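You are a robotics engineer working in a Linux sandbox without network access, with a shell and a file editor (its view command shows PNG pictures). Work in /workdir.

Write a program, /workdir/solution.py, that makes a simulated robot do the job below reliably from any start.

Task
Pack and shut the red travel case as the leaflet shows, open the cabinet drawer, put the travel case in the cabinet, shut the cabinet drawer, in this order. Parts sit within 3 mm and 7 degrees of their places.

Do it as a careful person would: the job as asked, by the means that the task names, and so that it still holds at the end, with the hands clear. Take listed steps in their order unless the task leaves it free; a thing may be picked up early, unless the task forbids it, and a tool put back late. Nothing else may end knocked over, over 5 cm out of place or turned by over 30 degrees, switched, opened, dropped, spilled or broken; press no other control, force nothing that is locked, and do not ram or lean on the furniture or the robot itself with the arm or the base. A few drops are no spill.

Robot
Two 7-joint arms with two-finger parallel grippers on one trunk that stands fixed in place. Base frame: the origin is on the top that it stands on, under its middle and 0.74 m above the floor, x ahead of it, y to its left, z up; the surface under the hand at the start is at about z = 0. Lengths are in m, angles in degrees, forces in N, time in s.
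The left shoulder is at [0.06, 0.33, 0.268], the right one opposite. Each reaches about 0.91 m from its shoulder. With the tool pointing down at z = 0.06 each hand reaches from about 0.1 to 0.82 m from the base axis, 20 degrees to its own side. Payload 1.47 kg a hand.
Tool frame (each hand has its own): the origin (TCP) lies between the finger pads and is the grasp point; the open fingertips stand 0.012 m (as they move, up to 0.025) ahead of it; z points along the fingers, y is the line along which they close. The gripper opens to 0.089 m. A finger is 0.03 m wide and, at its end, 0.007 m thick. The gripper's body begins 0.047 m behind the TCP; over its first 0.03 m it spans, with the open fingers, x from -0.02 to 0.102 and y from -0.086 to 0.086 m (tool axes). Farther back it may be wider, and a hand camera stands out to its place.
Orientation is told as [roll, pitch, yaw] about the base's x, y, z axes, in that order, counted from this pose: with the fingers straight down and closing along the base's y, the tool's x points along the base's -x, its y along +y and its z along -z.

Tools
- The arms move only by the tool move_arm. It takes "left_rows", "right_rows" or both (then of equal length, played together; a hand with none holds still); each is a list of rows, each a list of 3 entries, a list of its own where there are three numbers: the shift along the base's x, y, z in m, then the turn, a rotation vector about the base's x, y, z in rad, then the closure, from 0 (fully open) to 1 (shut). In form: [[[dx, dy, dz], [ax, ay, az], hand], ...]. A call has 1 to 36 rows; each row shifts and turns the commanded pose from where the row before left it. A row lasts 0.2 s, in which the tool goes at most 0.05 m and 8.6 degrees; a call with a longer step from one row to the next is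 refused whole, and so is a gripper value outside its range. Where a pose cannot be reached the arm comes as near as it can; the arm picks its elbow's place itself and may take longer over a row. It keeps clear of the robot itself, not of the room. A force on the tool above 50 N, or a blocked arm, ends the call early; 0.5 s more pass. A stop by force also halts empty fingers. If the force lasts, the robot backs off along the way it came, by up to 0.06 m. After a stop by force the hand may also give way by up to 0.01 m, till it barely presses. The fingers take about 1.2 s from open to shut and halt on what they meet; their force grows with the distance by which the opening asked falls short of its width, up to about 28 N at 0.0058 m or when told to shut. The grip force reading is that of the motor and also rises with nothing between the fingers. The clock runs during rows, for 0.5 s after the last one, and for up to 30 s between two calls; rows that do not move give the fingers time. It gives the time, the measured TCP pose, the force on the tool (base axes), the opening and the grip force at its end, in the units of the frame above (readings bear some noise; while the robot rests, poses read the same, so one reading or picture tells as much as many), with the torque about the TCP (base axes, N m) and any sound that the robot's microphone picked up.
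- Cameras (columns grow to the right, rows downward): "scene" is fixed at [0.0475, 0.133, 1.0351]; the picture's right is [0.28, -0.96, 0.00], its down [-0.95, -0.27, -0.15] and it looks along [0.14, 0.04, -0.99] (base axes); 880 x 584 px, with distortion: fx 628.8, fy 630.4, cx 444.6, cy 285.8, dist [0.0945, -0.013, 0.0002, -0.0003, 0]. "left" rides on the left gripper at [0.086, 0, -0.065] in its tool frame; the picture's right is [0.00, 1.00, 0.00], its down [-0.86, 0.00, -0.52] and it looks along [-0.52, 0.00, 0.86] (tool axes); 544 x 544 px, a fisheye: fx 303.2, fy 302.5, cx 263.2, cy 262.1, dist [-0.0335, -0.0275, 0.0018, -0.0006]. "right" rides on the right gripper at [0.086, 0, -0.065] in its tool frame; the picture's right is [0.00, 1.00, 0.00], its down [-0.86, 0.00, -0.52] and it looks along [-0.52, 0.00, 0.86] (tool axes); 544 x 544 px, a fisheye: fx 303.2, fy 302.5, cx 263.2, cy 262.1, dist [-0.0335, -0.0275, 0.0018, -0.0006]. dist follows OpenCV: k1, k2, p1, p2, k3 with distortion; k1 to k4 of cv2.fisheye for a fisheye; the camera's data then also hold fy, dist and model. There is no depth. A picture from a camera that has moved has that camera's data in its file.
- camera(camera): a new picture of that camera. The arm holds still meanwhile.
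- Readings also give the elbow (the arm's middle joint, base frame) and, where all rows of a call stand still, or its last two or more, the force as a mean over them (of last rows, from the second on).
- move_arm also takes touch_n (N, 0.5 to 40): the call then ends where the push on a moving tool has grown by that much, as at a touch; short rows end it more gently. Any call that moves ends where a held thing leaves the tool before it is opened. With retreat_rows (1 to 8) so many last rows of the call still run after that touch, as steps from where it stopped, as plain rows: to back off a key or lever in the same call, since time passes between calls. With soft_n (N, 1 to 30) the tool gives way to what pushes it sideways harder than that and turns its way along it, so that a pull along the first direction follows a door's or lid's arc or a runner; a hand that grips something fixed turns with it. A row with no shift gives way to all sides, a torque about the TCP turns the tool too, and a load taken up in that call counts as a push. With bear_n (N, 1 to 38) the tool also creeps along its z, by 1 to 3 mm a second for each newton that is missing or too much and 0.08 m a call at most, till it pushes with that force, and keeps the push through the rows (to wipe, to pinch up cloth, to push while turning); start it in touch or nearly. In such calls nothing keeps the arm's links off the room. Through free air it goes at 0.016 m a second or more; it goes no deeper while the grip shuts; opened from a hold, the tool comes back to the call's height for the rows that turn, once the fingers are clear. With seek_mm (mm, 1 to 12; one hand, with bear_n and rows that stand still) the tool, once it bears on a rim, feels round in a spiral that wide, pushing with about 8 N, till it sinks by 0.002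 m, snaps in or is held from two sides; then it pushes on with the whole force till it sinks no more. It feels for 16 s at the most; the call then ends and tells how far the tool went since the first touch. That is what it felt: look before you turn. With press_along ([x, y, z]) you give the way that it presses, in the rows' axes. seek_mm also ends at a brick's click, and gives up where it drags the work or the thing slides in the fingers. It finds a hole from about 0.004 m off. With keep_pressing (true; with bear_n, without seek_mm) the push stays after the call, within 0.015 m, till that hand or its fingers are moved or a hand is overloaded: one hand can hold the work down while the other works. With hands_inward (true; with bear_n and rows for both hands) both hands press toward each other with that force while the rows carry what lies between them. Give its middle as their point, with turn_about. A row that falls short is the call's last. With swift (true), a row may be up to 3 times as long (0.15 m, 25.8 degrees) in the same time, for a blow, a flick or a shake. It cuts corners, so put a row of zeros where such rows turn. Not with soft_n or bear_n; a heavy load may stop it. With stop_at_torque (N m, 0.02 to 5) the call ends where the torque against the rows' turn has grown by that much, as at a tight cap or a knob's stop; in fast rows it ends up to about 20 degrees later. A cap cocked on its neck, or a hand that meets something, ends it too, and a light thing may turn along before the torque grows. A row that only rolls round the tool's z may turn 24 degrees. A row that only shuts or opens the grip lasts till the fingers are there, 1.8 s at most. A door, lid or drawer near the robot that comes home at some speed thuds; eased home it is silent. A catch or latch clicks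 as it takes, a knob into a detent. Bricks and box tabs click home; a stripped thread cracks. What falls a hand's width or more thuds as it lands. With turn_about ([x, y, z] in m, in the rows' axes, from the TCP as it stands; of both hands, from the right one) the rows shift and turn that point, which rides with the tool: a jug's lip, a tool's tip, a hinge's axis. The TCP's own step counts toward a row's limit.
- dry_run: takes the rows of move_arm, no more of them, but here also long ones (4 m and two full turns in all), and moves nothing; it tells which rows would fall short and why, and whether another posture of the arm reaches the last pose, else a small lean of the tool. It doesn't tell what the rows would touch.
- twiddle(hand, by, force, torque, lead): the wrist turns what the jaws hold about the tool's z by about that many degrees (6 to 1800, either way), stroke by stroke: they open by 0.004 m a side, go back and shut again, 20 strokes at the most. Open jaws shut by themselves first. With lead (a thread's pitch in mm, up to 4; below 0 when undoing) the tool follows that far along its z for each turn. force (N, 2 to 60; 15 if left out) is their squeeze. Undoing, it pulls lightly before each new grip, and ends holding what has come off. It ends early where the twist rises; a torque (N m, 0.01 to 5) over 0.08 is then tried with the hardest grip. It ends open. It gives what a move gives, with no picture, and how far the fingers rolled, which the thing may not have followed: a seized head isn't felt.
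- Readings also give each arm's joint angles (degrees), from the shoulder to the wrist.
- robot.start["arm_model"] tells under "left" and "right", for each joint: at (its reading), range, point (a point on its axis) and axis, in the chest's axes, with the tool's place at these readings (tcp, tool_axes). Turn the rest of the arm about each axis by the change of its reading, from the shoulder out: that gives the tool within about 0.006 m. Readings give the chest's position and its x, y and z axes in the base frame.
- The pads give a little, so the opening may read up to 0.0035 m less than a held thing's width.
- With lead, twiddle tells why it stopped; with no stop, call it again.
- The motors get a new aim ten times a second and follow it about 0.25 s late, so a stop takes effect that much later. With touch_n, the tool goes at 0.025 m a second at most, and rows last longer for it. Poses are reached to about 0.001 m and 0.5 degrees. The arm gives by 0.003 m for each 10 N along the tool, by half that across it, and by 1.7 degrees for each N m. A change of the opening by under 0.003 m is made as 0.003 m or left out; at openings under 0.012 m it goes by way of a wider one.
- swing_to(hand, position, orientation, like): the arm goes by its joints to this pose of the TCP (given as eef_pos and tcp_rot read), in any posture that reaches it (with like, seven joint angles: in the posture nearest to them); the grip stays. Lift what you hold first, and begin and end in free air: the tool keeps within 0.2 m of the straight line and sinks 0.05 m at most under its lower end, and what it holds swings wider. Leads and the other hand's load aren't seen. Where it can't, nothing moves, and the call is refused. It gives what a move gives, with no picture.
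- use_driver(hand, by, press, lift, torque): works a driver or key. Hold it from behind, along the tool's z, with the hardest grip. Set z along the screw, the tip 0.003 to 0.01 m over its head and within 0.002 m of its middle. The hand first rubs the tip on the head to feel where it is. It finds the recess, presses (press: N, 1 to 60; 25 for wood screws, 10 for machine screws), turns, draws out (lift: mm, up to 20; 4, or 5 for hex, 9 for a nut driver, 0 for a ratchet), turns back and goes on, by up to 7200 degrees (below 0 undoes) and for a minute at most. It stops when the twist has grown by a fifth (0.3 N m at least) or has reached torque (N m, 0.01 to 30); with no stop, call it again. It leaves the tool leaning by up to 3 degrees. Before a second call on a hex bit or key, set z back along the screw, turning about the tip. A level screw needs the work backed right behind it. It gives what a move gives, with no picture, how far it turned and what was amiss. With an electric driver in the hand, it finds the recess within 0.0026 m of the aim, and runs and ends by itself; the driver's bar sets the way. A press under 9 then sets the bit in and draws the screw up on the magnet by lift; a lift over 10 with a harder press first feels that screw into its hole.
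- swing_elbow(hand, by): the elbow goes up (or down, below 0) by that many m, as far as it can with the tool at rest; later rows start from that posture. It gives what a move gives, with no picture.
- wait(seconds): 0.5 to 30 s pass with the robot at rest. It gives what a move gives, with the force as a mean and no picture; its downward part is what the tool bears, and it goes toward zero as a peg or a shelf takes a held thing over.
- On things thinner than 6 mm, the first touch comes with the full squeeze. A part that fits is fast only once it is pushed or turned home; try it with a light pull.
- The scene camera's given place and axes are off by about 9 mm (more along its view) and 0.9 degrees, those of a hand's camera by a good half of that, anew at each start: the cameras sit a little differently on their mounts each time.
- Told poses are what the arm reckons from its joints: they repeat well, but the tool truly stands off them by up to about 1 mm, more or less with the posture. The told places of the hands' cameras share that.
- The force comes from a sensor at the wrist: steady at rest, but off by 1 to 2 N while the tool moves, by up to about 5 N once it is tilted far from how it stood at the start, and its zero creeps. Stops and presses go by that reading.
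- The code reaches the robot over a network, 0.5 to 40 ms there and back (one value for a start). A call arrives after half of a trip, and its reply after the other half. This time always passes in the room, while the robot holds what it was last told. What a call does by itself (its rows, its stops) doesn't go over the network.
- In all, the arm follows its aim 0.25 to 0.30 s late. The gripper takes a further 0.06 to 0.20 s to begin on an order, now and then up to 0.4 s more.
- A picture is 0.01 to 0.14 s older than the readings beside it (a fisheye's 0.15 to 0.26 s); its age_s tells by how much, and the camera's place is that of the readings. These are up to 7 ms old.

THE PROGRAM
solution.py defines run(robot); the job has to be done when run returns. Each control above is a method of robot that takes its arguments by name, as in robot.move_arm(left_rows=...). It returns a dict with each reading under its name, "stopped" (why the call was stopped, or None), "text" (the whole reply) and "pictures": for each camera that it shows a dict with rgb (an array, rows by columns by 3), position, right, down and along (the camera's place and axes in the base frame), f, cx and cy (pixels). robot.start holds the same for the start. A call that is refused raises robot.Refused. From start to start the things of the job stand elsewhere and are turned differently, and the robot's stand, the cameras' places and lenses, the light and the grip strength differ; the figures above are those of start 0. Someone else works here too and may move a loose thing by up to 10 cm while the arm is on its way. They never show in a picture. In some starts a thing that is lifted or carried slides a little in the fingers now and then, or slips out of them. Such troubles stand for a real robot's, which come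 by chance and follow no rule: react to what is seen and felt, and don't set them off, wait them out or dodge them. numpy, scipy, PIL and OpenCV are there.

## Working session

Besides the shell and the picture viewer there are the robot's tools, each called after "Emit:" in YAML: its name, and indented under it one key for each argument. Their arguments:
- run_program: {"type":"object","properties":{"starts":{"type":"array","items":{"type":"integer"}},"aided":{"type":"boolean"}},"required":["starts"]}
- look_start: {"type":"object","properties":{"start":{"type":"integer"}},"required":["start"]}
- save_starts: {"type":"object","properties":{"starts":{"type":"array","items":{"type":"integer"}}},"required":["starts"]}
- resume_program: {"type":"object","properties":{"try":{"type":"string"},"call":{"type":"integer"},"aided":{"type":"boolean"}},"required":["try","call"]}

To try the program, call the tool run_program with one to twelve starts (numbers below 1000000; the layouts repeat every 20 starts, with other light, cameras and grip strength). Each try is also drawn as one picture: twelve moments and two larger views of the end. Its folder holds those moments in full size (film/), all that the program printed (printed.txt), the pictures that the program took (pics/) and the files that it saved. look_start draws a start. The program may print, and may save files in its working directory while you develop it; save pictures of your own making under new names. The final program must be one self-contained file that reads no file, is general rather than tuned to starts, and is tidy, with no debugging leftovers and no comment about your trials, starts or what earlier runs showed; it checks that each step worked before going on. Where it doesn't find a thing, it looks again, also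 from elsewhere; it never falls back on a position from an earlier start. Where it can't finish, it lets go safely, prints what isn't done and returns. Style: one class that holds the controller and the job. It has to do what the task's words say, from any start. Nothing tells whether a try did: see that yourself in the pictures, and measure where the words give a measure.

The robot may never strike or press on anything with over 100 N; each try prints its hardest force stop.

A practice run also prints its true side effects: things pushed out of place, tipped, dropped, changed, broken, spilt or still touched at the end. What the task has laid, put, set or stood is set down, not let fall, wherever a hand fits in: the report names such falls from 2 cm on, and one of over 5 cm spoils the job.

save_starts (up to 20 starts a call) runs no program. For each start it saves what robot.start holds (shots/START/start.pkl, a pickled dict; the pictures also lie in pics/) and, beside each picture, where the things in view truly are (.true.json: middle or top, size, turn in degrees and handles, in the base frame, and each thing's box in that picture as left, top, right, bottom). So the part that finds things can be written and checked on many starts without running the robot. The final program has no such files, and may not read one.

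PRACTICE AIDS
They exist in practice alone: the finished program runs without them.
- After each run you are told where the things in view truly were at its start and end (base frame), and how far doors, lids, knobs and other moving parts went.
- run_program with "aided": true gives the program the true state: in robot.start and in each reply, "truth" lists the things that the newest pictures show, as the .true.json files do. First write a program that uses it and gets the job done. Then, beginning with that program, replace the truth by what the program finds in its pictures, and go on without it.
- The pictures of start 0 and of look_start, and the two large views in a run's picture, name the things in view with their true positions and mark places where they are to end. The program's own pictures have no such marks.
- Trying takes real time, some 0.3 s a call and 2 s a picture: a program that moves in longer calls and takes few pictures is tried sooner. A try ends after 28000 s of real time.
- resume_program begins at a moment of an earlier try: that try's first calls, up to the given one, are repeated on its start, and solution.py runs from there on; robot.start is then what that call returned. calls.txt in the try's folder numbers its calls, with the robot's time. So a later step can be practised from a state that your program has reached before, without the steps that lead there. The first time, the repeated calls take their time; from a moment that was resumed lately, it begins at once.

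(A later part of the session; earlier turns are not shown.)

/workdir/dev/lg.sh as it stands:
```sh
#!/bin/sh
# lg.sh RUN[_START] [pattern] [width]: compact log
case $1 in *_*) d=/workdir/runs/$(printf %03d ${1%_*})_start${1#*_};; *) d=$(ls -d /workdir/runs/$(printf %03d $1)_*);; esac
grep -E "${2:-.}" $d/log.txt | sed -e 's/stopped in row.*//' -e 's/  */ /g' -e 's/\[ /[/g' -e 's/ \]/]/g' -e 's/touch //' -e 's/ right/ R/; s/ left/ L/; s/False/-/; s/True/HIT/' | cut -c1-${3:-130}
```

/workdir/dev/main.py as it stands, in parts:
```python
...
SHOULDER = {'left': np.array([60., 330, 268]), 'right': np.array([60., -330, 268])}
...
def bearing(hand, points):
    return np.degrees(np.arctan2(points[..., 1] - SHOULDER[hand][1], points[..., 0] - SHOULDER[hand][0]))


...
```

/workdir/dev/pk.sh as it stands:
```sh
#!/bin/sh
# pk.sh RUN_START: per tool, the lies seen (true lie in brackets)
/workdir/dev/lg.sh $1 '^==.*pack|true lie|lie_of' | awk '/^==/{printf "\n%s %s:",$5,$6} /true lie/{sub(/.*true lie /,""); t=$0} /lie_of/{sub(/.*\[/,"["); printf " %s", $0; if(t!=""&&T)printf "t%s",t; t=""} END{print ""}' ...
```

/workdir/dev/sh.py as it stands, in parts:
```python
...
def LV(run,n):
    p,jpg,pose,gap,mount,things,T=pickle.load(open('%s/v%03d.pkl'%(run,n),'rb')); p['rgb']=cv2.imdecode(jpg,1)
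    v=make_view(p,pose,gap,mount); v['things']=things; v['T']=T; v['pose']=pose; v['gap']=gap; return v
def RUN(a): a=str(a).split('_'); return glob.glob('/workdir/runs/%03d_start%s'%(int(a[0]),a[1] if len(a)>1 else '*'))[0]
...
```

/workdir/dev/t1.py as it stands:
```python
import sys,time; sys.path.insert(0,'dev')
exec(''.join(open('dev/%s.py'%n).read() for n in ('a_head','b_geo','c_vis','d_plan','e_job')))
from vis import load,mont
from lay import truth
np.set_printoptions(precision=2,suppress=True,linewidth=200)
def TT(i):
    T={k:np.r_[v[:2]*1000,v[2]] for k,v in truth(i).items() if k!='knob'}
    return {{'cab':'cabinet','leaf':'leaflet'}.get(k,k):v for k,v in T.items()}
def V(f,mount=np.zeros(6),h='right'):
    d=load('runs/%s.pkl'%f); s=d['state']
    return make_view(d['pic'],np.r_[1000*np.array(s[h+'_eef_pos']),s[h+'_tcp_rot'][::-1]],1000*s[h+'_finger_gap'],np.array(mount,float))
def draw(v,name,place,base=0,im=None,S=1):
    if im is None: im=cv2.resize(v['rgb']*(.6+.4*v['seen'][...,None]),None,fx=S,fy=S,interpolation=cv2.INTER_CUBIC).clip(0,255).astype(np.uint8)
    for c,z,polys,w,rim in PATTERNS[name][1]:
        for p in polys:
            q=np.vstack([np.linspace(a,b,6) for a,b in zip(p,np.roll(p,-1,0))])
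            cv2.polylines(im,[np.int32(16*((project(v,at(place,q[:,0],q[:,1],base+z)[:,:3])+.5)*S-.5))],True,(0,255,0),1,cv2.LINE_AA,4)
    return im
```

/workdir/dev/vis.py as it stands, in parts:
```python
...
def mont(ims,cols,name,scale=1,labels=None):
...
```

```bash
cd /workdir && for s in 1 2 3 4 6; do echo "-- $s"; dev/pk.sh 41_$s 1 330; done
```

```text
-- 1

cuticle pusher: [9.2 42. -5.]t[8.7 41.7 -5.] [-20.8 46.1 -1.5]t[-22.2 45.4 -1.]
ear pick: [4.4 28.8 0.]t[5.2 28.5 0.] [-21.2 29.2 0.]t[-21.1 28.8 0.]
nail file: [13.6 16. 5.]t[13.1 15.9 6.] [3.6 15.1 3.]t[3.2 15. 3.] [-22.4 13.5 0.]t[-22.9 13.4 0.]
fingernail clipper: [7.6 -11.5 0.]t[7.7 -12.3 0.] [-20.8 -11.9 0.]t[-21.3 -12.7 0.]
toenail clipper: [11.2 -45.7 0.]t[10.7 -46.1 0.] [-21.6 -45.7 0.]t[-22. -46.1 0.]
tweezers call: [17.6 -28.8 1.]t[15.6 -29.1 1.] [17.6 -28.4 1.]t[15.6 -29.1 1.] [17.6 -28.4 1.]t[15.6 -29.1 1.] [17.6 -28.4 1.]t[15.6 -29.1 1.] [18. -28.4 1.]t[17. -28.9 1.] [17.6 -28.4 1.]t[16.4 -29.7 1.] [17.6 -28.4 1.]t[16.4 -29.7 1.]
tweezers call: [18. -28.4 1.]t[16.3 -28.6 1.] [17.6 -28.4 1.]t[15.6 -29.4 1.] [17.6 -28.4 1.]t[15.6 -29.4 1.] [17.6 -28.4 1.]t[15.6 -29.4 1.] [17.6 -28.4 1.]t[15.6 -29.4 1.] [17.6 -28.4 1.]t[15.6 -29.4 1.] [17.6 -28.4 1.]t[15.6 -29.4 1.]
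tweezers call: [17.6 -28.4 1.]t[15.6 -29.4 0.] [17.6 -28.4 1.]t[16.3 -28.6 0.] [17.6 -28.4 1.]t[16.2 -28.3 1.] [17.2 -28.4 1.]t[16.2 -28.3 1.] [17.6 -28.4 1.]t[17. -29.2 0.] [17.6 -28.4 1.]t[17. -28.9 1.] [16.8 -28.8 1.]t[16.4 -29.7 1.]
tweezers call: [17.6 -28.4 1.]t[15.6 -29.1 1.] [17.6 -28.4 1.]t[16.3 -28.6 1.] [17.6 -28.4 1.]t[15.6 -29.4 1.] [17.6 -28.4 1.]t[15.6 -29.4 1.] [17.6 -28.4 1.]t[15.6 -29.4 1.] [16.8 -28.8 1.]t[15.6 -29.4 1.] [17.6 -28.4 1.]t[15.6 -29.4 1.]
-- 2

cuticle pusher: [7.6 42.1 -5.]t[7.5 41.9 -6.] [-21.2 46.5 0.]t[-21.4 45.9 0.]
ear pick: [1.2 28.4 0.]t[2.5 27.8 0.] [-20.8 28. 0.]t[-20.9 27.5 0.]
nail file: [9.2 16. 6.]t[8.1 15.1 6.] [-22.8 13.1 2.5]t[-23. 12.8 2.]
fingernail clipper: [6.4 -12.3 0.]t[6.5 -12.8 0.] [-22.4 -12.3 0.]t[-22.7 -12.8 0.]
toenail clipper: [11.2 -44.5 0.5]t[11.3 -45.7 1.] [-25.2 -45.3 1.]t[-22.1 -46.3 0.] [-20.4 -45.7 0.]t[-20.7 -46.1 -1.]
tweezers call: [13.2 -28. 0.]t[10.6 -28.7 -1.] [3.6 -28.4 0.]t[2.8 -29. -1.] [-20. -28.4 0.]t[-20.8 -28.3 0.] [-22.4 -28.4 0.]t[-23.6 -28.6 0.]
-- 3

cuticle pusher: [7.2 42. -5.]t[8.4 41.8 -5.] [-20. 45.7 -1.]t[-20. 45.2 -1.] [-24.4 46.1 -1.]t[-24.7 46.8 -1.] [-24. 46.5 -1.5]t[-24.8 45.7 -1.] [-23.2 46.5 -1.5]t[-23.5 46.1 -2.]
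ear pick: [0.4 29.2 0.]t[2.3 28.2 0.] [-21.6 28.8 0.]t[-21.7 27.8 0.]
nail file: [12.4 15.5 6.5]t[10.9 15.7 6.] [3.1 14.7 3.]t[2.7 15. 3.] [-21.6 13.1 0.]t[-21.9 12.9 1.]
fingernail clipper: [8.8 -11.1 0.]t[8.7 -11.5 0.] [-21.2 -11.1 0.]t[-20.7 -12.1 0.]
toenail clipper: [6.8 -45.3 2.5]t[14.4 -45.4 2.] [-12.7 -45.7 -0.5]t[-10.9 -46. -1.] [-22. -45.7 0.]t[-22.6 -46.1 0.]
tweezers call: [17.2 -28.8 1.5]t[16.2 -29.5 2.] [4. -28.8 0.5]t[4.1 -28.8 0.] [-20.4 -28.8 0.]t[-21.5 -29. 0.]
-- 4

cuticle pusher: [6. 42.5 -5.]t[6.2 41.6 -4.] [-23.6 46.5 1.]t[-24.7 46.1 1.] [-22.4 46.5 1.]t[-23.7 46.1 1.]
ear pick: [6.8 28. -2.5]t[7. 27.4 -2.] [-23.2 29.6 0.]t[-23. 29. 0.]
nail file: [8.8 15. 5.]t[8.3 15.3 5.] [-25.6 13.1 0.]t[-25.8 13.1 0.] [-24.8 13.1 0.]t[-25.9 12.1 0.] [-24.8 13.1 0.]t[-25.9 12.1 0.] [-24.4 13.1 0.]t[-24.8 13.1 0.] [-24. 13.1 0.]t[-24.8 13.1 0.]
fingernail clipper:
fingernail clipper: [6.8 -11.5 0.]t[6.9 -12.6 0.] [-23.6 -11.5 0.]t[-23.1 -12.1 0.] [-22.8 -11.5 0.]t[-23.1 -12.1 0.]
toenail clipper:
toenail clipper:
toenail clipper:
toenail clipper:
-- 6

cuticle pusher: [6.4 42.5 -5.]t[7.4 41.7 -5.] [-20.4 46.1 -1.5]t[-21.7 45.6 -1.] [-22. 46.1 -1.5]t[-21.7 45.6 -1.]
ear pick: [5.2 28. -0.5]t[6.8 28.1 -1.] [-21.2 28.4 0.]t[-20.8 28.3 -1.]
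nail file: [7.6 16. 5.5]t[7.6 15.5 5.] [-23.2 13.1 2.5]t[-22.7 12.4 2.]
fingernail clipper: [10.8 -13.1 1.]t[11.2 -13.8 1.] [-21.6 -12.3 0.]t[-21.4 -12.7 0.]
toenail clipper: [12. -44.5 1.]t[12.9 -44.9 1.] [-21.6 -44.9 0.]t[-21.8 -46. 0.]
tweezers call: [14. -26.8 0.]t[11.3 -28.7 0.] [12.8 -26.8 0.]t[12. -28. 0.] [5.2 -27.6 0.]t[4.9 -28.2 0.] [-20.8 -28. 0.]t[-22. -28.7 1.]
```

```bash
cd /workdir && dev/lg.sh 41_3 . 150 | sed -n '/pack the cut/,/pack the ear/p' | grep -v 'match\|elbow' | sed -n '9,48p'; echo; dev/lg.sh 41_1 . 150 | sed -n '/pack the twee/,$p' | grep -v 'match\|elbow' | sed -n '1,30p'
```

```text
 tip_in_hand cuticle pusher [70.4 -0.8 25.1]
 fit case (array([225.9, 137.1, -109.3]), 95)
 R - [248.3 72.8 39. -112.4 -6.8 -0.1] off [0. -0. 0.6] F [-0.4 0.7 0.7] gap 6.0 
 R - [253.1 91.8 34. -113.8 -2. 0.] off [0.1 0.1 0.8] F [0.4 0.5 -0.4] gap 6.0 
 MOVED pushk [78 4 -33] -4
 pic 22 R [228.2 82.2 72.3 -133.8 18. 0.] j [37 5 28 145 -36 14 53] t=203
 fit case (array([228.1, 137.6, -107.9]), 92)
 true lie [8.4 41.8 -5.]
 lie_of cuticle pusher [7.2 42. -5.]
 closed R [242.2 87.3 47.8 162.1 0. 0.3] gap 0.0 grip 22.4 F [0. 0.5 -0.1]
 L HIT [253.8 215.1 32.7 -108. -25. 0.1] off [0.8 0.4 5.7] F [-0.1 0.5 1.1] gap 58.0 
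 R - [242.5 87.3 32.3 162.1 0. 0.3] off [0.8 -0.6 0.7] F [-0.1 0.2 -0.3] gap 0.0 
 R - [260.3 119.2 34. 162.1 0.1 0.3] off [0.2 -0.4 2.4] F [-0.5 -1.5 2.9] gap 0.0 
 MOVED pushk [12 25 0] 4
 pic 23 R [213.9 147.3 71.7 162. 18.1 0.3] j [97 21 -20 118 -15 44 107] t=235
 fit case (array([228.2, 137.3, -108.]), 102)
 true lie [-20. 45.2 -1.]
 lie_of cuticle pusher [-20. 45.7 -1.]
 L HIT [253.9 214.1 33. -108. -25.1 0.1] off [0.7 -0.2 6.] F [-0.1 0.6 0.4] gap 58.0 
 R - [258.2 110.7 31.7 162.2 0. 0.1] off [0.8 -0.3 0.1] F [0.7 0.1 0.5] gap 0.0 
 R - [261.2 120.8 32.6 162.2 0. 0.2] off [0.6 0.1 1.] F [-0.7 -1.4 2.9] gap 0.0 
 MOVED pushk [2 4 0] 0
 pic 24 R [214.8 147.3 71.5 162.3 17.9 0.1] j [95 21 -18 119 -16 43 108] t=262
 fit case (array([227.9, 136.9, -107.9]), 101)
 true lie [-24.7 46.8 -1.]
 lie_of cuticle pusher [-24.4 46.1 -1.]
 L HIT [254. 214.3 32.6 -108. -25.1 0.1] off [1.2 0.4 5.6] F [-0.1 0.3 0.2] gap 58.0 
 R - [269.7 121.1 38.3 72.5 0. 0.1] off [0. -0.2 0.] F [0.2 0.6 0.1] gap 0.0 
 R HIT [270.3 121.4 34.8 72.4 0. 0.1] off [0.6 0.1 5.5] F [0.3 -0.1 0.4] gap 0.0 
 drag None
 pic 25 R [270.2 189.4 71.3 92. 17.9 -0.2] j [87 42 -23 83 8 72 152] t=291
 fit case (array([226.5, 136.7, -108.4]), 102)
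 true lie [-24.8 45.7 -1.]
 lie_of cuticle pusher [-24. 46.5 -1.5]
 L HIT [252.6 213.5 33. -108.5 -24.7 0.3] off [0.6 -0.1 6.] F [0. 0.2 -0.3] gap 58.0 
 R - [267.8 121. 38.1 71.8 -0.1 0.1] off [-0.3 0.2 -0.2] F [0.2 0.6 -0.2] gap 0.0 
 R HIT [267.6 120.6 34.8 71.8 -0.1 0.1] off [-0.5 -0.2 5.5] F [-0.1 0.3 0.1] gap 0.0 
 drag None
 pic 26 R [269.1 188.1 71.2 91.8 18.1 0.1] j [86 42 -21 83 7 73 153] t=319
 fit case (array([226.3, 136.4, -108.2]), 100)

== 10 pack the tweezers call 409 t=593 real 320
 pic 46 R [385.3 -197.9 89.3 -38.8 -0.1 -0.1] j [42 -9 -20 151 -5 36 -114] t=604
 R - [389. -201.1 46.9 -38.8 -0.1 -0.1] off [-0.5 0.5 -0.3] F [0.2 0.3 -0.1] gap 22.1 
 R HIT [389.5 -201.2 43.3 -38.8 -0.1 -0.1] off [-0. 0.4 5.1] F [0. 0.1 0.2] gap 22.1 
 R - [384.3 -198.1 43.1 -38.8 -0.1 0.] off [-0.5 -0.3 0.4] F [0. 0.8 0.7] gap 22.1 
 closed R [384.7 -198. 43. -38.8 -0.1 0.] gap 7.6 grip 26.4 F [0.5 0.7 2.5]
 MOVED twees [-53 163 21] -101
 pic 47 R [301.6 -34.1 64.2 -139.7 0.2 -0.1] j [50 1 0 147 0 31 10] t=618
 tip_in_hand tweezers [58.6 -0.8 24.9]
 fit case (array([372.5, -12.9, -139.8]), 100)
 R HIT [322.4 -19.7 35.8 -139.7 -5.8 0.] off [0.2 -0.9 1.] F [0.1 0.1 -0.1] gap 7.6 
 R - [333.6 -8.5 31.2 -139.8 -2.2 -0.2] off [-0.1 0.6 -0.3] F [0.2 0.1 -0.1] gap 7.6 
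 MOVED caset [4 4 0] -1; pushk [3 4 0] -1; pickb [3 4 0] -1; filep [3 3 0] -1; clipf [4 3 0] -1; twees [31 25 -34] 0; clipt [4 4 0] -1
 pic 48 R [300.1 -9.7 71.6 -159.9 18. -0.3] j [52 -1 0 153 -36 15 66] t=631
 fit case (array([376.5, -8.9, -140.7]), 114)
 true lie [15.6 -29.1 1.]
 lie_of tweezers [17.6 -28.8 1.]
 L HIT [439.9 42.3 32.5 -140.8 -25.4 -0.2] off [0.7 -0.1 5.5] F [-0.2 0.6 0.6] gap 58.0 
 R HIT [300.5 -39.3 37.9 129.3 0.1 -0.1] off [-0.2 0.1 7.4] F [0.3 0.3 -0.2] gap 23.5 
 R - [313.5 -27.8 38. 129.3 0.1 -0.1] off [0.3 0.1 -0.3] F [0. 0.2 -0.4] gap 23.5 
 pic 49 R [322.9 64.2 71.8 129.3 17.8 -0.1] j [59 18 2 120 -22 50 129] t=661
 fit case (array([376.5, -8.9, -140.8]), 128)
 true lie [15.6 -29.1 1.]
 lie_of tweezers [17.6 -28.4 1.]
 L HIT [439.5 43. 32.3 -140.9 -25.1 0.] off [0.3 0.6 5.3] F [-0.4 0.6 0.5] gap 58.0 
 R HIT [300.9 -39.1 37.1 129.3 0. -0.1] off [0.1 0.5 6.6] F [0.3 0.2 -0.1] gap 23.5 
 R - [312.8 -27.9 37.2 129.3 0. -0.1] off [-0.2 -0.3 -0.3] F [0.2 0.2 -0.3] gap 23.5 
 pic 50 R [322.8 64. 71.7 129.1 18.1 0.] j [58 19 4 119 -23 51 129] t=689
 fit case (array([376. , -8.9, -140.7]), 128)
 true lie [15.6 -29.1 1.]
```

```bash
cd /workdir && dev/lg.sh 41_4 . 150 | sed -n '/pack the fingernail/,$p' | grep -v 'elbow' | grep 'pic \|toenail\|^pack\|closed\|tip_in\|MOVED' | head -40
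```

```text
 pic 37 R [212.4 -101.9 90.2 -110.5 0. -0.1] j [73 -26 -20 166 -13 39 -3] t=541
 closed R [210.5 -100.3 45.5 -110.5 0. -0.1] gap 9.9 grip 27.9 F [-0.1 -0.1 0.4]
pack the fingernail clipper: the R arm stopped: 
 MOVED clipf [0 -1 0] 7
 pic 38 R [212.6 -102.2 90.4 -110.5 -0.1 -0.1] j [72 -26 -18 166 -12 39 -4] t=559
 closed R [214.1 -102.1 45.7 -103.5 0.3 0.] gap 9.9 grip 28.1 F [0. -0.3 0.1]
 MOVED clipf [24 119 19] 17
 pic 39 R [246.6 15.6 64. -86.7 0.3 -0.3] j [81 3 -20 144 2 32 -33] t=570
 tip_in_hand fingernail clipper [56.4 0.4 27.5]
 MOVED clipf [14 33 -32] 0
 pic 40 R [262.5 26.5 72.5 -87.1 17.8 -0.3] j [78 0 -17 151 35 16 -65] t=582
 closed R [253.1 38.7 45.6 3.1 0. -0.1] gap 0.0 grip 22.3 F [-0.3 -0.1 0.3]
 MOVED clipf [-1 30 0] 0
 pic 41 R [318.3 70.4 71.6 -16.8 17.8 0.] j [67 20 -17 119 28 52 -132] t=615
 pic 42 R [255.5 150.3 71.7 93.5 17.9 0.3] j [87 34 -20 97 4 67 152] t=652
== 9 pack the toenail clipper call 436 t=652 real 338
 pic 43 R [300.3 -140.1 89.8 -110.2 -0.1 -0.1] j [71 -20 -35 159 -19 39 -17] t=662
 match toenail clipper [312.3 -104.4 -110.5] d [-2.4 -1.6 0.] 0.69
 closed R [300.1 -137.8 45.6 -110.7 -0.1 -0.1] gap 11.9 grip 28.2 F [-0.1 -0.3 -0.2]
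 MOVED clipt [-67 155 18] 23
 pic 44 R [246. 15.3 64.1 -87.4 -0.1 0.1] j [87 3 -25 144 2 32 -32] t=674
 match toenail clipper [245.2 49.5 -87.4] d [0.8 0.8 0.] 0.69
 tip_in_hand toenail clipper [65.2 0.8 27.5]
 MOVED clipt [-18 25 -31] 1
 pic 45 R [229.4 24.9 71.9 -87.2 18.1 0.] j [95 -3 -30 156 30 12 -57] t=687
 match toenail clipper [221.9 80.2 -100.9] d [1.6 -4.5 -14.] 0.04
pack the toenail clipper: the toenail clipper is not in its lane
== 9 pack the toenail clipper call 465 t=690 real 357
 pic 46 R [229.6 25.8 71.1 -87.2 18.1 0.] j [98 -3 -33 155 30 12 -57] t=694
 match toenail clipper [221.3 80.1 -102.] d [1.6 -4.9 -15.] 0.03
pack the toenail clipper: the toenail clipper is not in its lane
== 9 pack the toenail clipper call 471 t=696 real 361
 pic 47 R [228.4 25.3 72. -87.1 18.1 0.] j [97 -3 -32 156 30 12 -56] t=700
 match toenail clipper [224. 76.6 -85.] d [5. -2.5 2.] 0.01
pack the toenail clipper: the toenail clipper is not in its lane
== 9 pack the toenail clipper call 477 t=702 real 365
 pic 48 R [229.7 24.8 71.8 -87.1 17.6 0.1] j [99 -3 -35 156 27 13 -55] t=706
 match toenail clipper [221.9 79.8 -102.] d [1.6 -4.5 -15.] 0.04
pack the toenail clipper: the toenail clipper is not in its lane
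Not done: pack the toenail clipper, pack the tweezers, shut the case, clear the drawer's way, open the drawer, put the case in the drawer, shut the dr
```

```bash
cd /workdir && cat > dev/two.py <<'E'
# two.py RUN_START:n ... : raw picture + a colour map, side by side -> v/a.png  (K=colour S= crop=)
exec(open('/workdir/dev/sh.py').read().split("if __name__")[0])
o=dict(a.split('=') for a in sys.argv[1:] if '=' in a); S=float(o.get('S',1)); ims=[]; lab=[]
for a in sys.argv[1:]:
    if '=' in a: continue
    r,n=a.split(':'); v=LV(RUN(r),int(n))
    for im in [v['rgb']]+[np.dstack([np.uint8(255*v[k].clip(0,1))]*3) for k in o.get('K','').split(',') if k]:
        if 'crop' in o: x0,y0,x1,y1=map(int,o['crop'].split(',')); im=im[y0:y1,x0:x1]
        ims.append(cv2.resize(im,None,fx=S,fy=S,interpolation=cv2.INTER_CUBIC)); lab.append(a)
mont(ims,int(o.get('C',4)),'/workdir/v/a.png',labels=lab)
E
python dev/two.py 41_4:45 41_4:41 41_1:48 K=red crop=110,90,430,430 S=1.3 C=4
```

```text
(no output)
```

View /workdir/v/a.png

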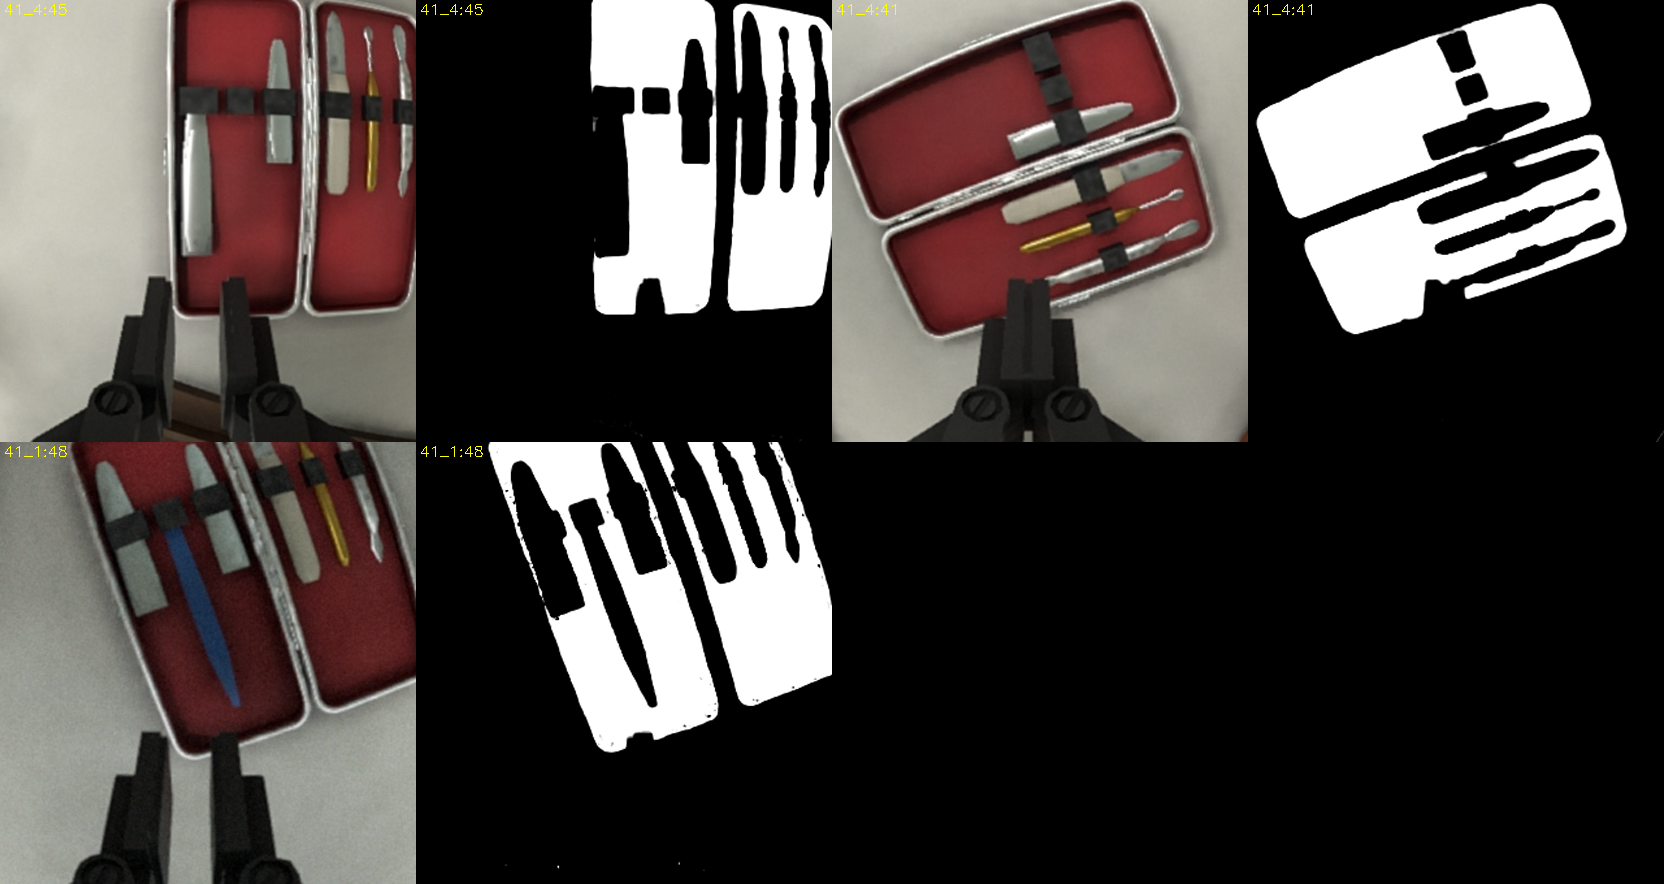

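```bash
cd /workdir && dev/lg.sh 41_3 . 170 | sed -n '/open the drawer/,$p' | grep -v 'elbow\|fit ' | cut -c1-150 | head -60; cat > dev/fk.py <<'E'
exec(open('/workdir/dev/t1.py').read())
P=np.array([[0,0,0],[0,0,0],[0,0,0],[52.5,0,293],[-25,0,635.6],[-25,0,635.6],[-101,0,732.5]]); A=np.array([[0,0,1],[0,1,0],[0,0,1],[0,1,0],[0,0,1],[0,1,0],[0,0,1]],float)
def fk(q,hand='right'):
    q=np.array(q,float)*([1]*7 if hand=='right' else [-1,1,-1,1,-1,1,-1]); R=np.eye(3); t=np.zeros(3); pts=[]
    for p,a,x in zip(P,A,q):
        pts.append(R@p+t+SHOULDER[hand]); r=Rotation.from_rotvec(np.radians(x)*a).as_matrix(); t=t+R@(p-r@p); R=R@r
    return R@[-101,0,882.3]+t+SHOULDER[hand],R@np.diag([-1,-1,1]),pts
def ik(p,R,like,hand='right',w=1e-3):
    def f(q):
        a,b,_=fk(q,hand); return np.r_[a-p,200*Rotation.from_matrix(b@R.T).as_rotvec(),w*(q-like)]
    return least_squares(f,like).x
if __name__=='__main__':
  for q in ([108,5,-52,138,32,44,-119],[117,-13,-72,147,8,38,-102],[11,9,55,147,0,10,-27],[172,-24,-123,125,-3,42,-92],[-38,-10,115,146,16,12,5],[174,30,-142,171,59,31,-80],[99,21,-37,127,21,37,132],[32,12,41,136,-13,35,13]):
    q=np.array(q,float); p,R,pts=fk(q); az=bearing('right',pts[4]); like=np.r_[az,0,0,q[3:]]
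    g=ik(p,R,like); d=np.array([fk(q+s*(g-q))[0]-p for s in np.linspace(0,1,21)])
    print(q,p.round(),'->',g.round(),'wander',abs(d[:,:2]).max().round(),d[:,2].min().round(),d[:,2].max().round(),'elbow',pts[3].round(),fk(g)[2][3].round())
E
python dev/fk.py
```

```text
== 13 open the drawer call 589 t=884 real 487
 pic 56 L [444.5 321.7 245.4 -60.3 17.6 0.] j [15 -8 -6 122 -14 77 134] t=887
 match cabinet [498.8 383.3 -83.9] d [0. 0. 0.] 0.77
 match drawer [386.4 374.3 -83.9] d [-3. 53.5 0.] 0.07
 match knob [389.2 371.6 -83.9] d [-0. 10. 0.] 0.40
 R - [380.4 365.4 54.9 -174.1 10.1 -20.1] off [0.7 -1. -0.2] F [1. 1. -1.] gap 44.9 
 closed R [380.6 364.9 54.6 -174.3 10.1 -20.1] gap 22.1 grip 27.9 F [0.9 -0.9 -0.7]
 R - [254.6 351.7 54.4 -174.7 10.2 -20.1] off [3.1 -1.1 -0.7] F [3.9 -1.2 -0.7] gap 22.1 
 R - [246.6 351.1 54.5 -174.6 10.2 -20.1] off [3.1 -0.8 -0.6] F [4.7 -0.2 -0.6] gap 22.1 
 stroke R
 MOVED drawc [-134 -14 0] 0
 pic 57 R [371.5 329.8 245. -134. 17.9 -0.2] j [-102 -43 159 59 9 61 15] t=925
 match cabinet [494.6 382.8 -83.9] d [0. -4. 0.] 0.92
 match drawer [274.4 359.6 -83.3] d [-3. -57. 0.] 0.67
== 14 put the case in the drawer call 612 t=925 real 508
 pic 58 R [369.2 328.2 245.6 -134. 17.9 -0.2] j [-110 -41 175 61 -3 61 21] t=929
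 match cabinet [496.2 382.7 -83.3] d [0. 0. 0.] 0.89
 match drawer [274.7 354.9 -83.4] d [2. -57.5 0.] 0.68
 pic 59 R [190.6 82.1 121.1 -114. 18.1 -0.2] j [-72 7 143 149 -17 18 20] t=935
 match shut case [215. 136.8 -30.1] d [0. -2. 0.] 0.81
 R - [222.5 133.3 27.2 -30. 24.7 0.] off [-0.4 1.1 -0.8] F [1.1 0.5 -0.8] gap 75.1 
 closed R [222.5 133.2 27.4 -30. 24.7 0.] gap 55.9 grip 27.2 F [0.8 0.7 -0.8]
 R HIT [336.1 355.8 51.5 -83.4 24.9 0.1] off [0.5 0.9 2.] F [1.5 0.8 -0.8] gap 55.9 
 MOVED caset [118 226 23] -53; pushk [128 251 23] -53; pickb [134 237 23] -54; filep [142 226 23] -54; clipf [143 223 23] -53; twees [135 238 23] -53;
 pic 60 R [341.9 303. 165.7 -83.4 18.2 -0.1] j [-96 -39 151 79 35 53 -52] t=964
 match shut case [333.3 362.6 -83.4] d [2. -2. 0.] 0.94
== 15 shut the drawer call 641 t=964 real 536
 pic 61 L [350.9 371.5 246. -178.2 17.7 -0.1] j [5 -54 -12 160 -11 56 3] t=979
 match cabinet [498.5 382.9 -83.4] d [0. 2. 0.] 0.95
 match drawer [319.4 366.8 -83.9] d [-3. -13. 0.] 0.26
 DRY R hand would fall short: row 23, 24, 25, 26, 27, 28, 29 (row 23: the arm would meet the other arm; short by 0.034 m and 0.0 degrees; another post
 dry run fails R [210. -610. 300. -242. 0. 0.] [360. 348.6 127.5 -173.9 25. -20.]
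 DRY R hand would fall short: row 23, 24, 25, 26, 27, 28, 29 (row 23: the arm would meet the other arm; short by 0.034 m and 0.0 degrees; another post
 dry run fails R [210. -610. 315. -242. 0. 0.] [360. 348.6 127.5 -173.9 25. -20.]
 DRY R hand would fall short: row 23, 24, 25, 26, 27, 28, 29 (row 23: the arm would meet the other arm; short by 0.034 m and 0.0 degrees; another post
 dry run fails R [210. -610. 335. -242. 0. 0.] [360. 348.6 127.5 -173.9 25. -20.]
 DRY R hand would fall short: row 23, 24, 25, 26, 27, 28 (row 23: the arm would meet the other arm; short by 0.034 m and 0.0 degrees; another posture 
 dry run fails R [210. -610. 242.5 -242. 0. 0.] [360. 348.6 127.5 -173.9 25. -20.]
 DRY R hand would fall short: row 24, 25, 26, 27, 28, 29 (row 24: the arm would meet the other arm; short by 0.034 m and 0.0 degrees; another posture 
 dry run fails R [210. -610. 345. 118. 0. 0.] [360. 348.6 127.5 -173.9 25. -20.]
 DRY R hand would fall short: row 22, 23, 24, 25, 26 (row 22: the arm would meet the other arm; short by 0.021 m and 0.0 degrees; another posture of t
 dry run fails R [210. -610. 300. -242. 0. 0.] [373.2 350. 131.7 6.1 -10. 20.]
 DRY R hand would fall short: row 22, 23, 24, 25, 26, 27 (row 22: the arm would meet the other arm; short by 0.021 m and 0.0 degrees; another posture 
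 dry run fails R [210. -610. 315. -242. 0. 0.] [373.2 350. 131.7 6.1 -10. 20.]
 DRY R hand would fall short: row 23, 24, 25, 26 (row 23: the arm would meet the other arm; short by 0.066 m and 0.0 degrees; another posture of the a
 dry run fails R [210. -610. 335. -242. 0. 0.] [373.2 350. 131.7 6.1 -10. 20.]
 DRY R hand would fall short: row 20, 21, 22, 23, 24, 25, 26 (row 20: the arm would meet the other arm; short by 0.009 m and 2.0 degrees; another post
 dry run fails R [210. -610. 246.7 -242. 0. 0.] [373.2 350. 131.7 6.1 -10. 20.]
 DRY R hand would fall short: row 23, 24, 25, 26, 27, 28 (row 23: the arm would meet the other arm; short by 0.02 m and 0.0 degrees; another posture o
 dry run fails R [210. -610. 345. 118. 0. 0.] [373.2 350. 131.7 6.1 -10. 20.]
 R HIT [283.8 342.9 89.9 -174. 10.4 -20.2] off [-4.6 -13.5 34.8] F [2. 0.9 2.6] gap 46.4 
shut the drawer: the fingers met something on the way down
== 15 shut the drawer call 671 t=998 real 560
 pic 62 L [351.3 371.6 245.4 -177.7 18.1 -0.2] j [-12 -53 2 160 5 54 -10] t=1011
 match cabinet [497.7 382.9 -83.9] d [0. 0. 0.] 0.96
 match drawer [321.1 367.4 -84.] d [-3. -11. 0.] 0.26
 DRY R hand would fall short: row 23, 24, 25, 26, 27, 28 (row 23: the arm would meet the other arm; short by 0.034 m and 0.0 degrees; another posture 
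 dry run fails R [210. -610. 300. -242. 0. 0.] [359.6 348.8 127.5 -174. 25. -20.]
 DRY R hand would fall short: row 23, 24, 25, 26, 27, 28 (row 23: the arm would meet the other arm; short by 0.034 m and 0.0 degrees; another posture 
 dry run fails R [210. -610. 315. -242. 0. 0.] [359.6 348.8 127.5 -174. 25. -20.]
[ 108.    5.  -52.  138.   32.   44. -119.] [248.  39.  95.] -> [  57.    3.   -1.  138.   27.   42. -115.] wander 1.0 -4.0 0.0 elbow [  82. -262.  557.] [  97. -274.  558.]
[ 117.  -13.  -72.  147.    8.   38. -102.] [285. -29.  97.] -> [  46.   -4.    0.  146.   27.   42. -116.] wander 9.0 0.0 18.0 elbow [ 127. -352.  557.] [  83. -307.  564.]
[ 11.   9.  55. 147.   0.  10. -27.] [225.  95.  78.] -> [ 61.   5.   8. 146.  26.  12. -46.] wander 3.0 -7.0 0.0 elbow [ 126. -273.  553.] [  91. -257.  555.]
[ 172.  -24. -123.  125.   -3.   42.  -92.] [348.  56.  96.] -> [  39.   14.    8.  124.   23.   45. -111.] wander 34.0 0.0 139.0 elbow [ 210. -307.  524.] [ 149. -248.  540.]
[-38. -10. 115. 146.  16.  12.   5.] [195. 109.  88.] -> [ 81.   4.  -9. 146. -16.  12.  29.] wander 18.0 0.0 48.0 elbow [  32. -248.  553.] [  79. -260.  557.]
[ 174.   30. -142.  171.   59.   31.  -80.] [ 320. -197.   79.] -> [ 17. -26.  12. 173.  40.  22. -67.] wander 117.0 -109.0 0.0 elbow [ -47. -286.  542.] [ -22. -343.  554.]
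[ 99.  21. -37. 127.  21.  37. 132.] [283.  91.  55.] -> [ 70.  17.  -8. 128.   4.  35. 144.] wander 3.0 -6.0 0.0 elbow [  69. -183.  527.] [ 113. -206.  533.]
[ 32.  12.  41. 136. -13.  35.  13.] [182.  87.  66.] -> [ 70.   9.   4. 136.  -0.  34.   4.] wander 3.0 -5.0 0.0 elbow [ 126. -248.  546.] [  91. -237.  549.]
```

```bash
cd /workdir && python dev/two.py 41_3:61 41_3:57 41_3:56 K=warm S=.7 C=6; for s in 2 3 6; do dev/lg.sh 41_$s 'match (drawer|knob)' | sed 's/match //; s/\[.*d \[/[/' | tr '\n' ';'; echo; done
```

```text
 drawer [-3. 54. 0.] 0.06; knob [-0.5 11. 0.] 0.32; drawer [-3. 53.5 0.] 0.06; knob [-0.5 11. 0.] 0.32; drawer [-3. -57.5 0.] 0.81; drawer [-3. -57.5 0.] 0.81; drawer [0. -57. 0.] 0.81; drawer [-3. 53.5 0.] 0.06; knob [0.5 11. 0.] 0.35;
 drawer [-3. 53.5 0.] 0.06; knob [0. 10.5 0.] 0.39; drawer [-3. 53.5 0.] 0.07; knob [-0. 10. 0.] 0.40; drawer [-3. -57. 0.] 0.67; drawer [2. -57.5 0.] 0.68; drawer [-3. -13. 0.] 0.26; drawer [-3. -11. 0.] 0.26; drawer [-1.5 -55.5 0.] 0.82; drawer [-3. 54. 0.] 0.07; knob [-0. 10.5 0.] 0.39;
 drawer [-3. 54. 0.] 0.07; knob [0. 10. 0.] 0.40; drawer [-3. 53. 0.] 0.07; knob [-1. 10.5 0.] 0.37; drawer [-3. -56.5 0.] 0.80; drawer [-3. -56.5 0.] 0.80; drawer [-3. -57. 0.] 0.82; drawer [-3. 54. 0.] 0.06; knob [-0. 10.5 0.] 0.40;
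```

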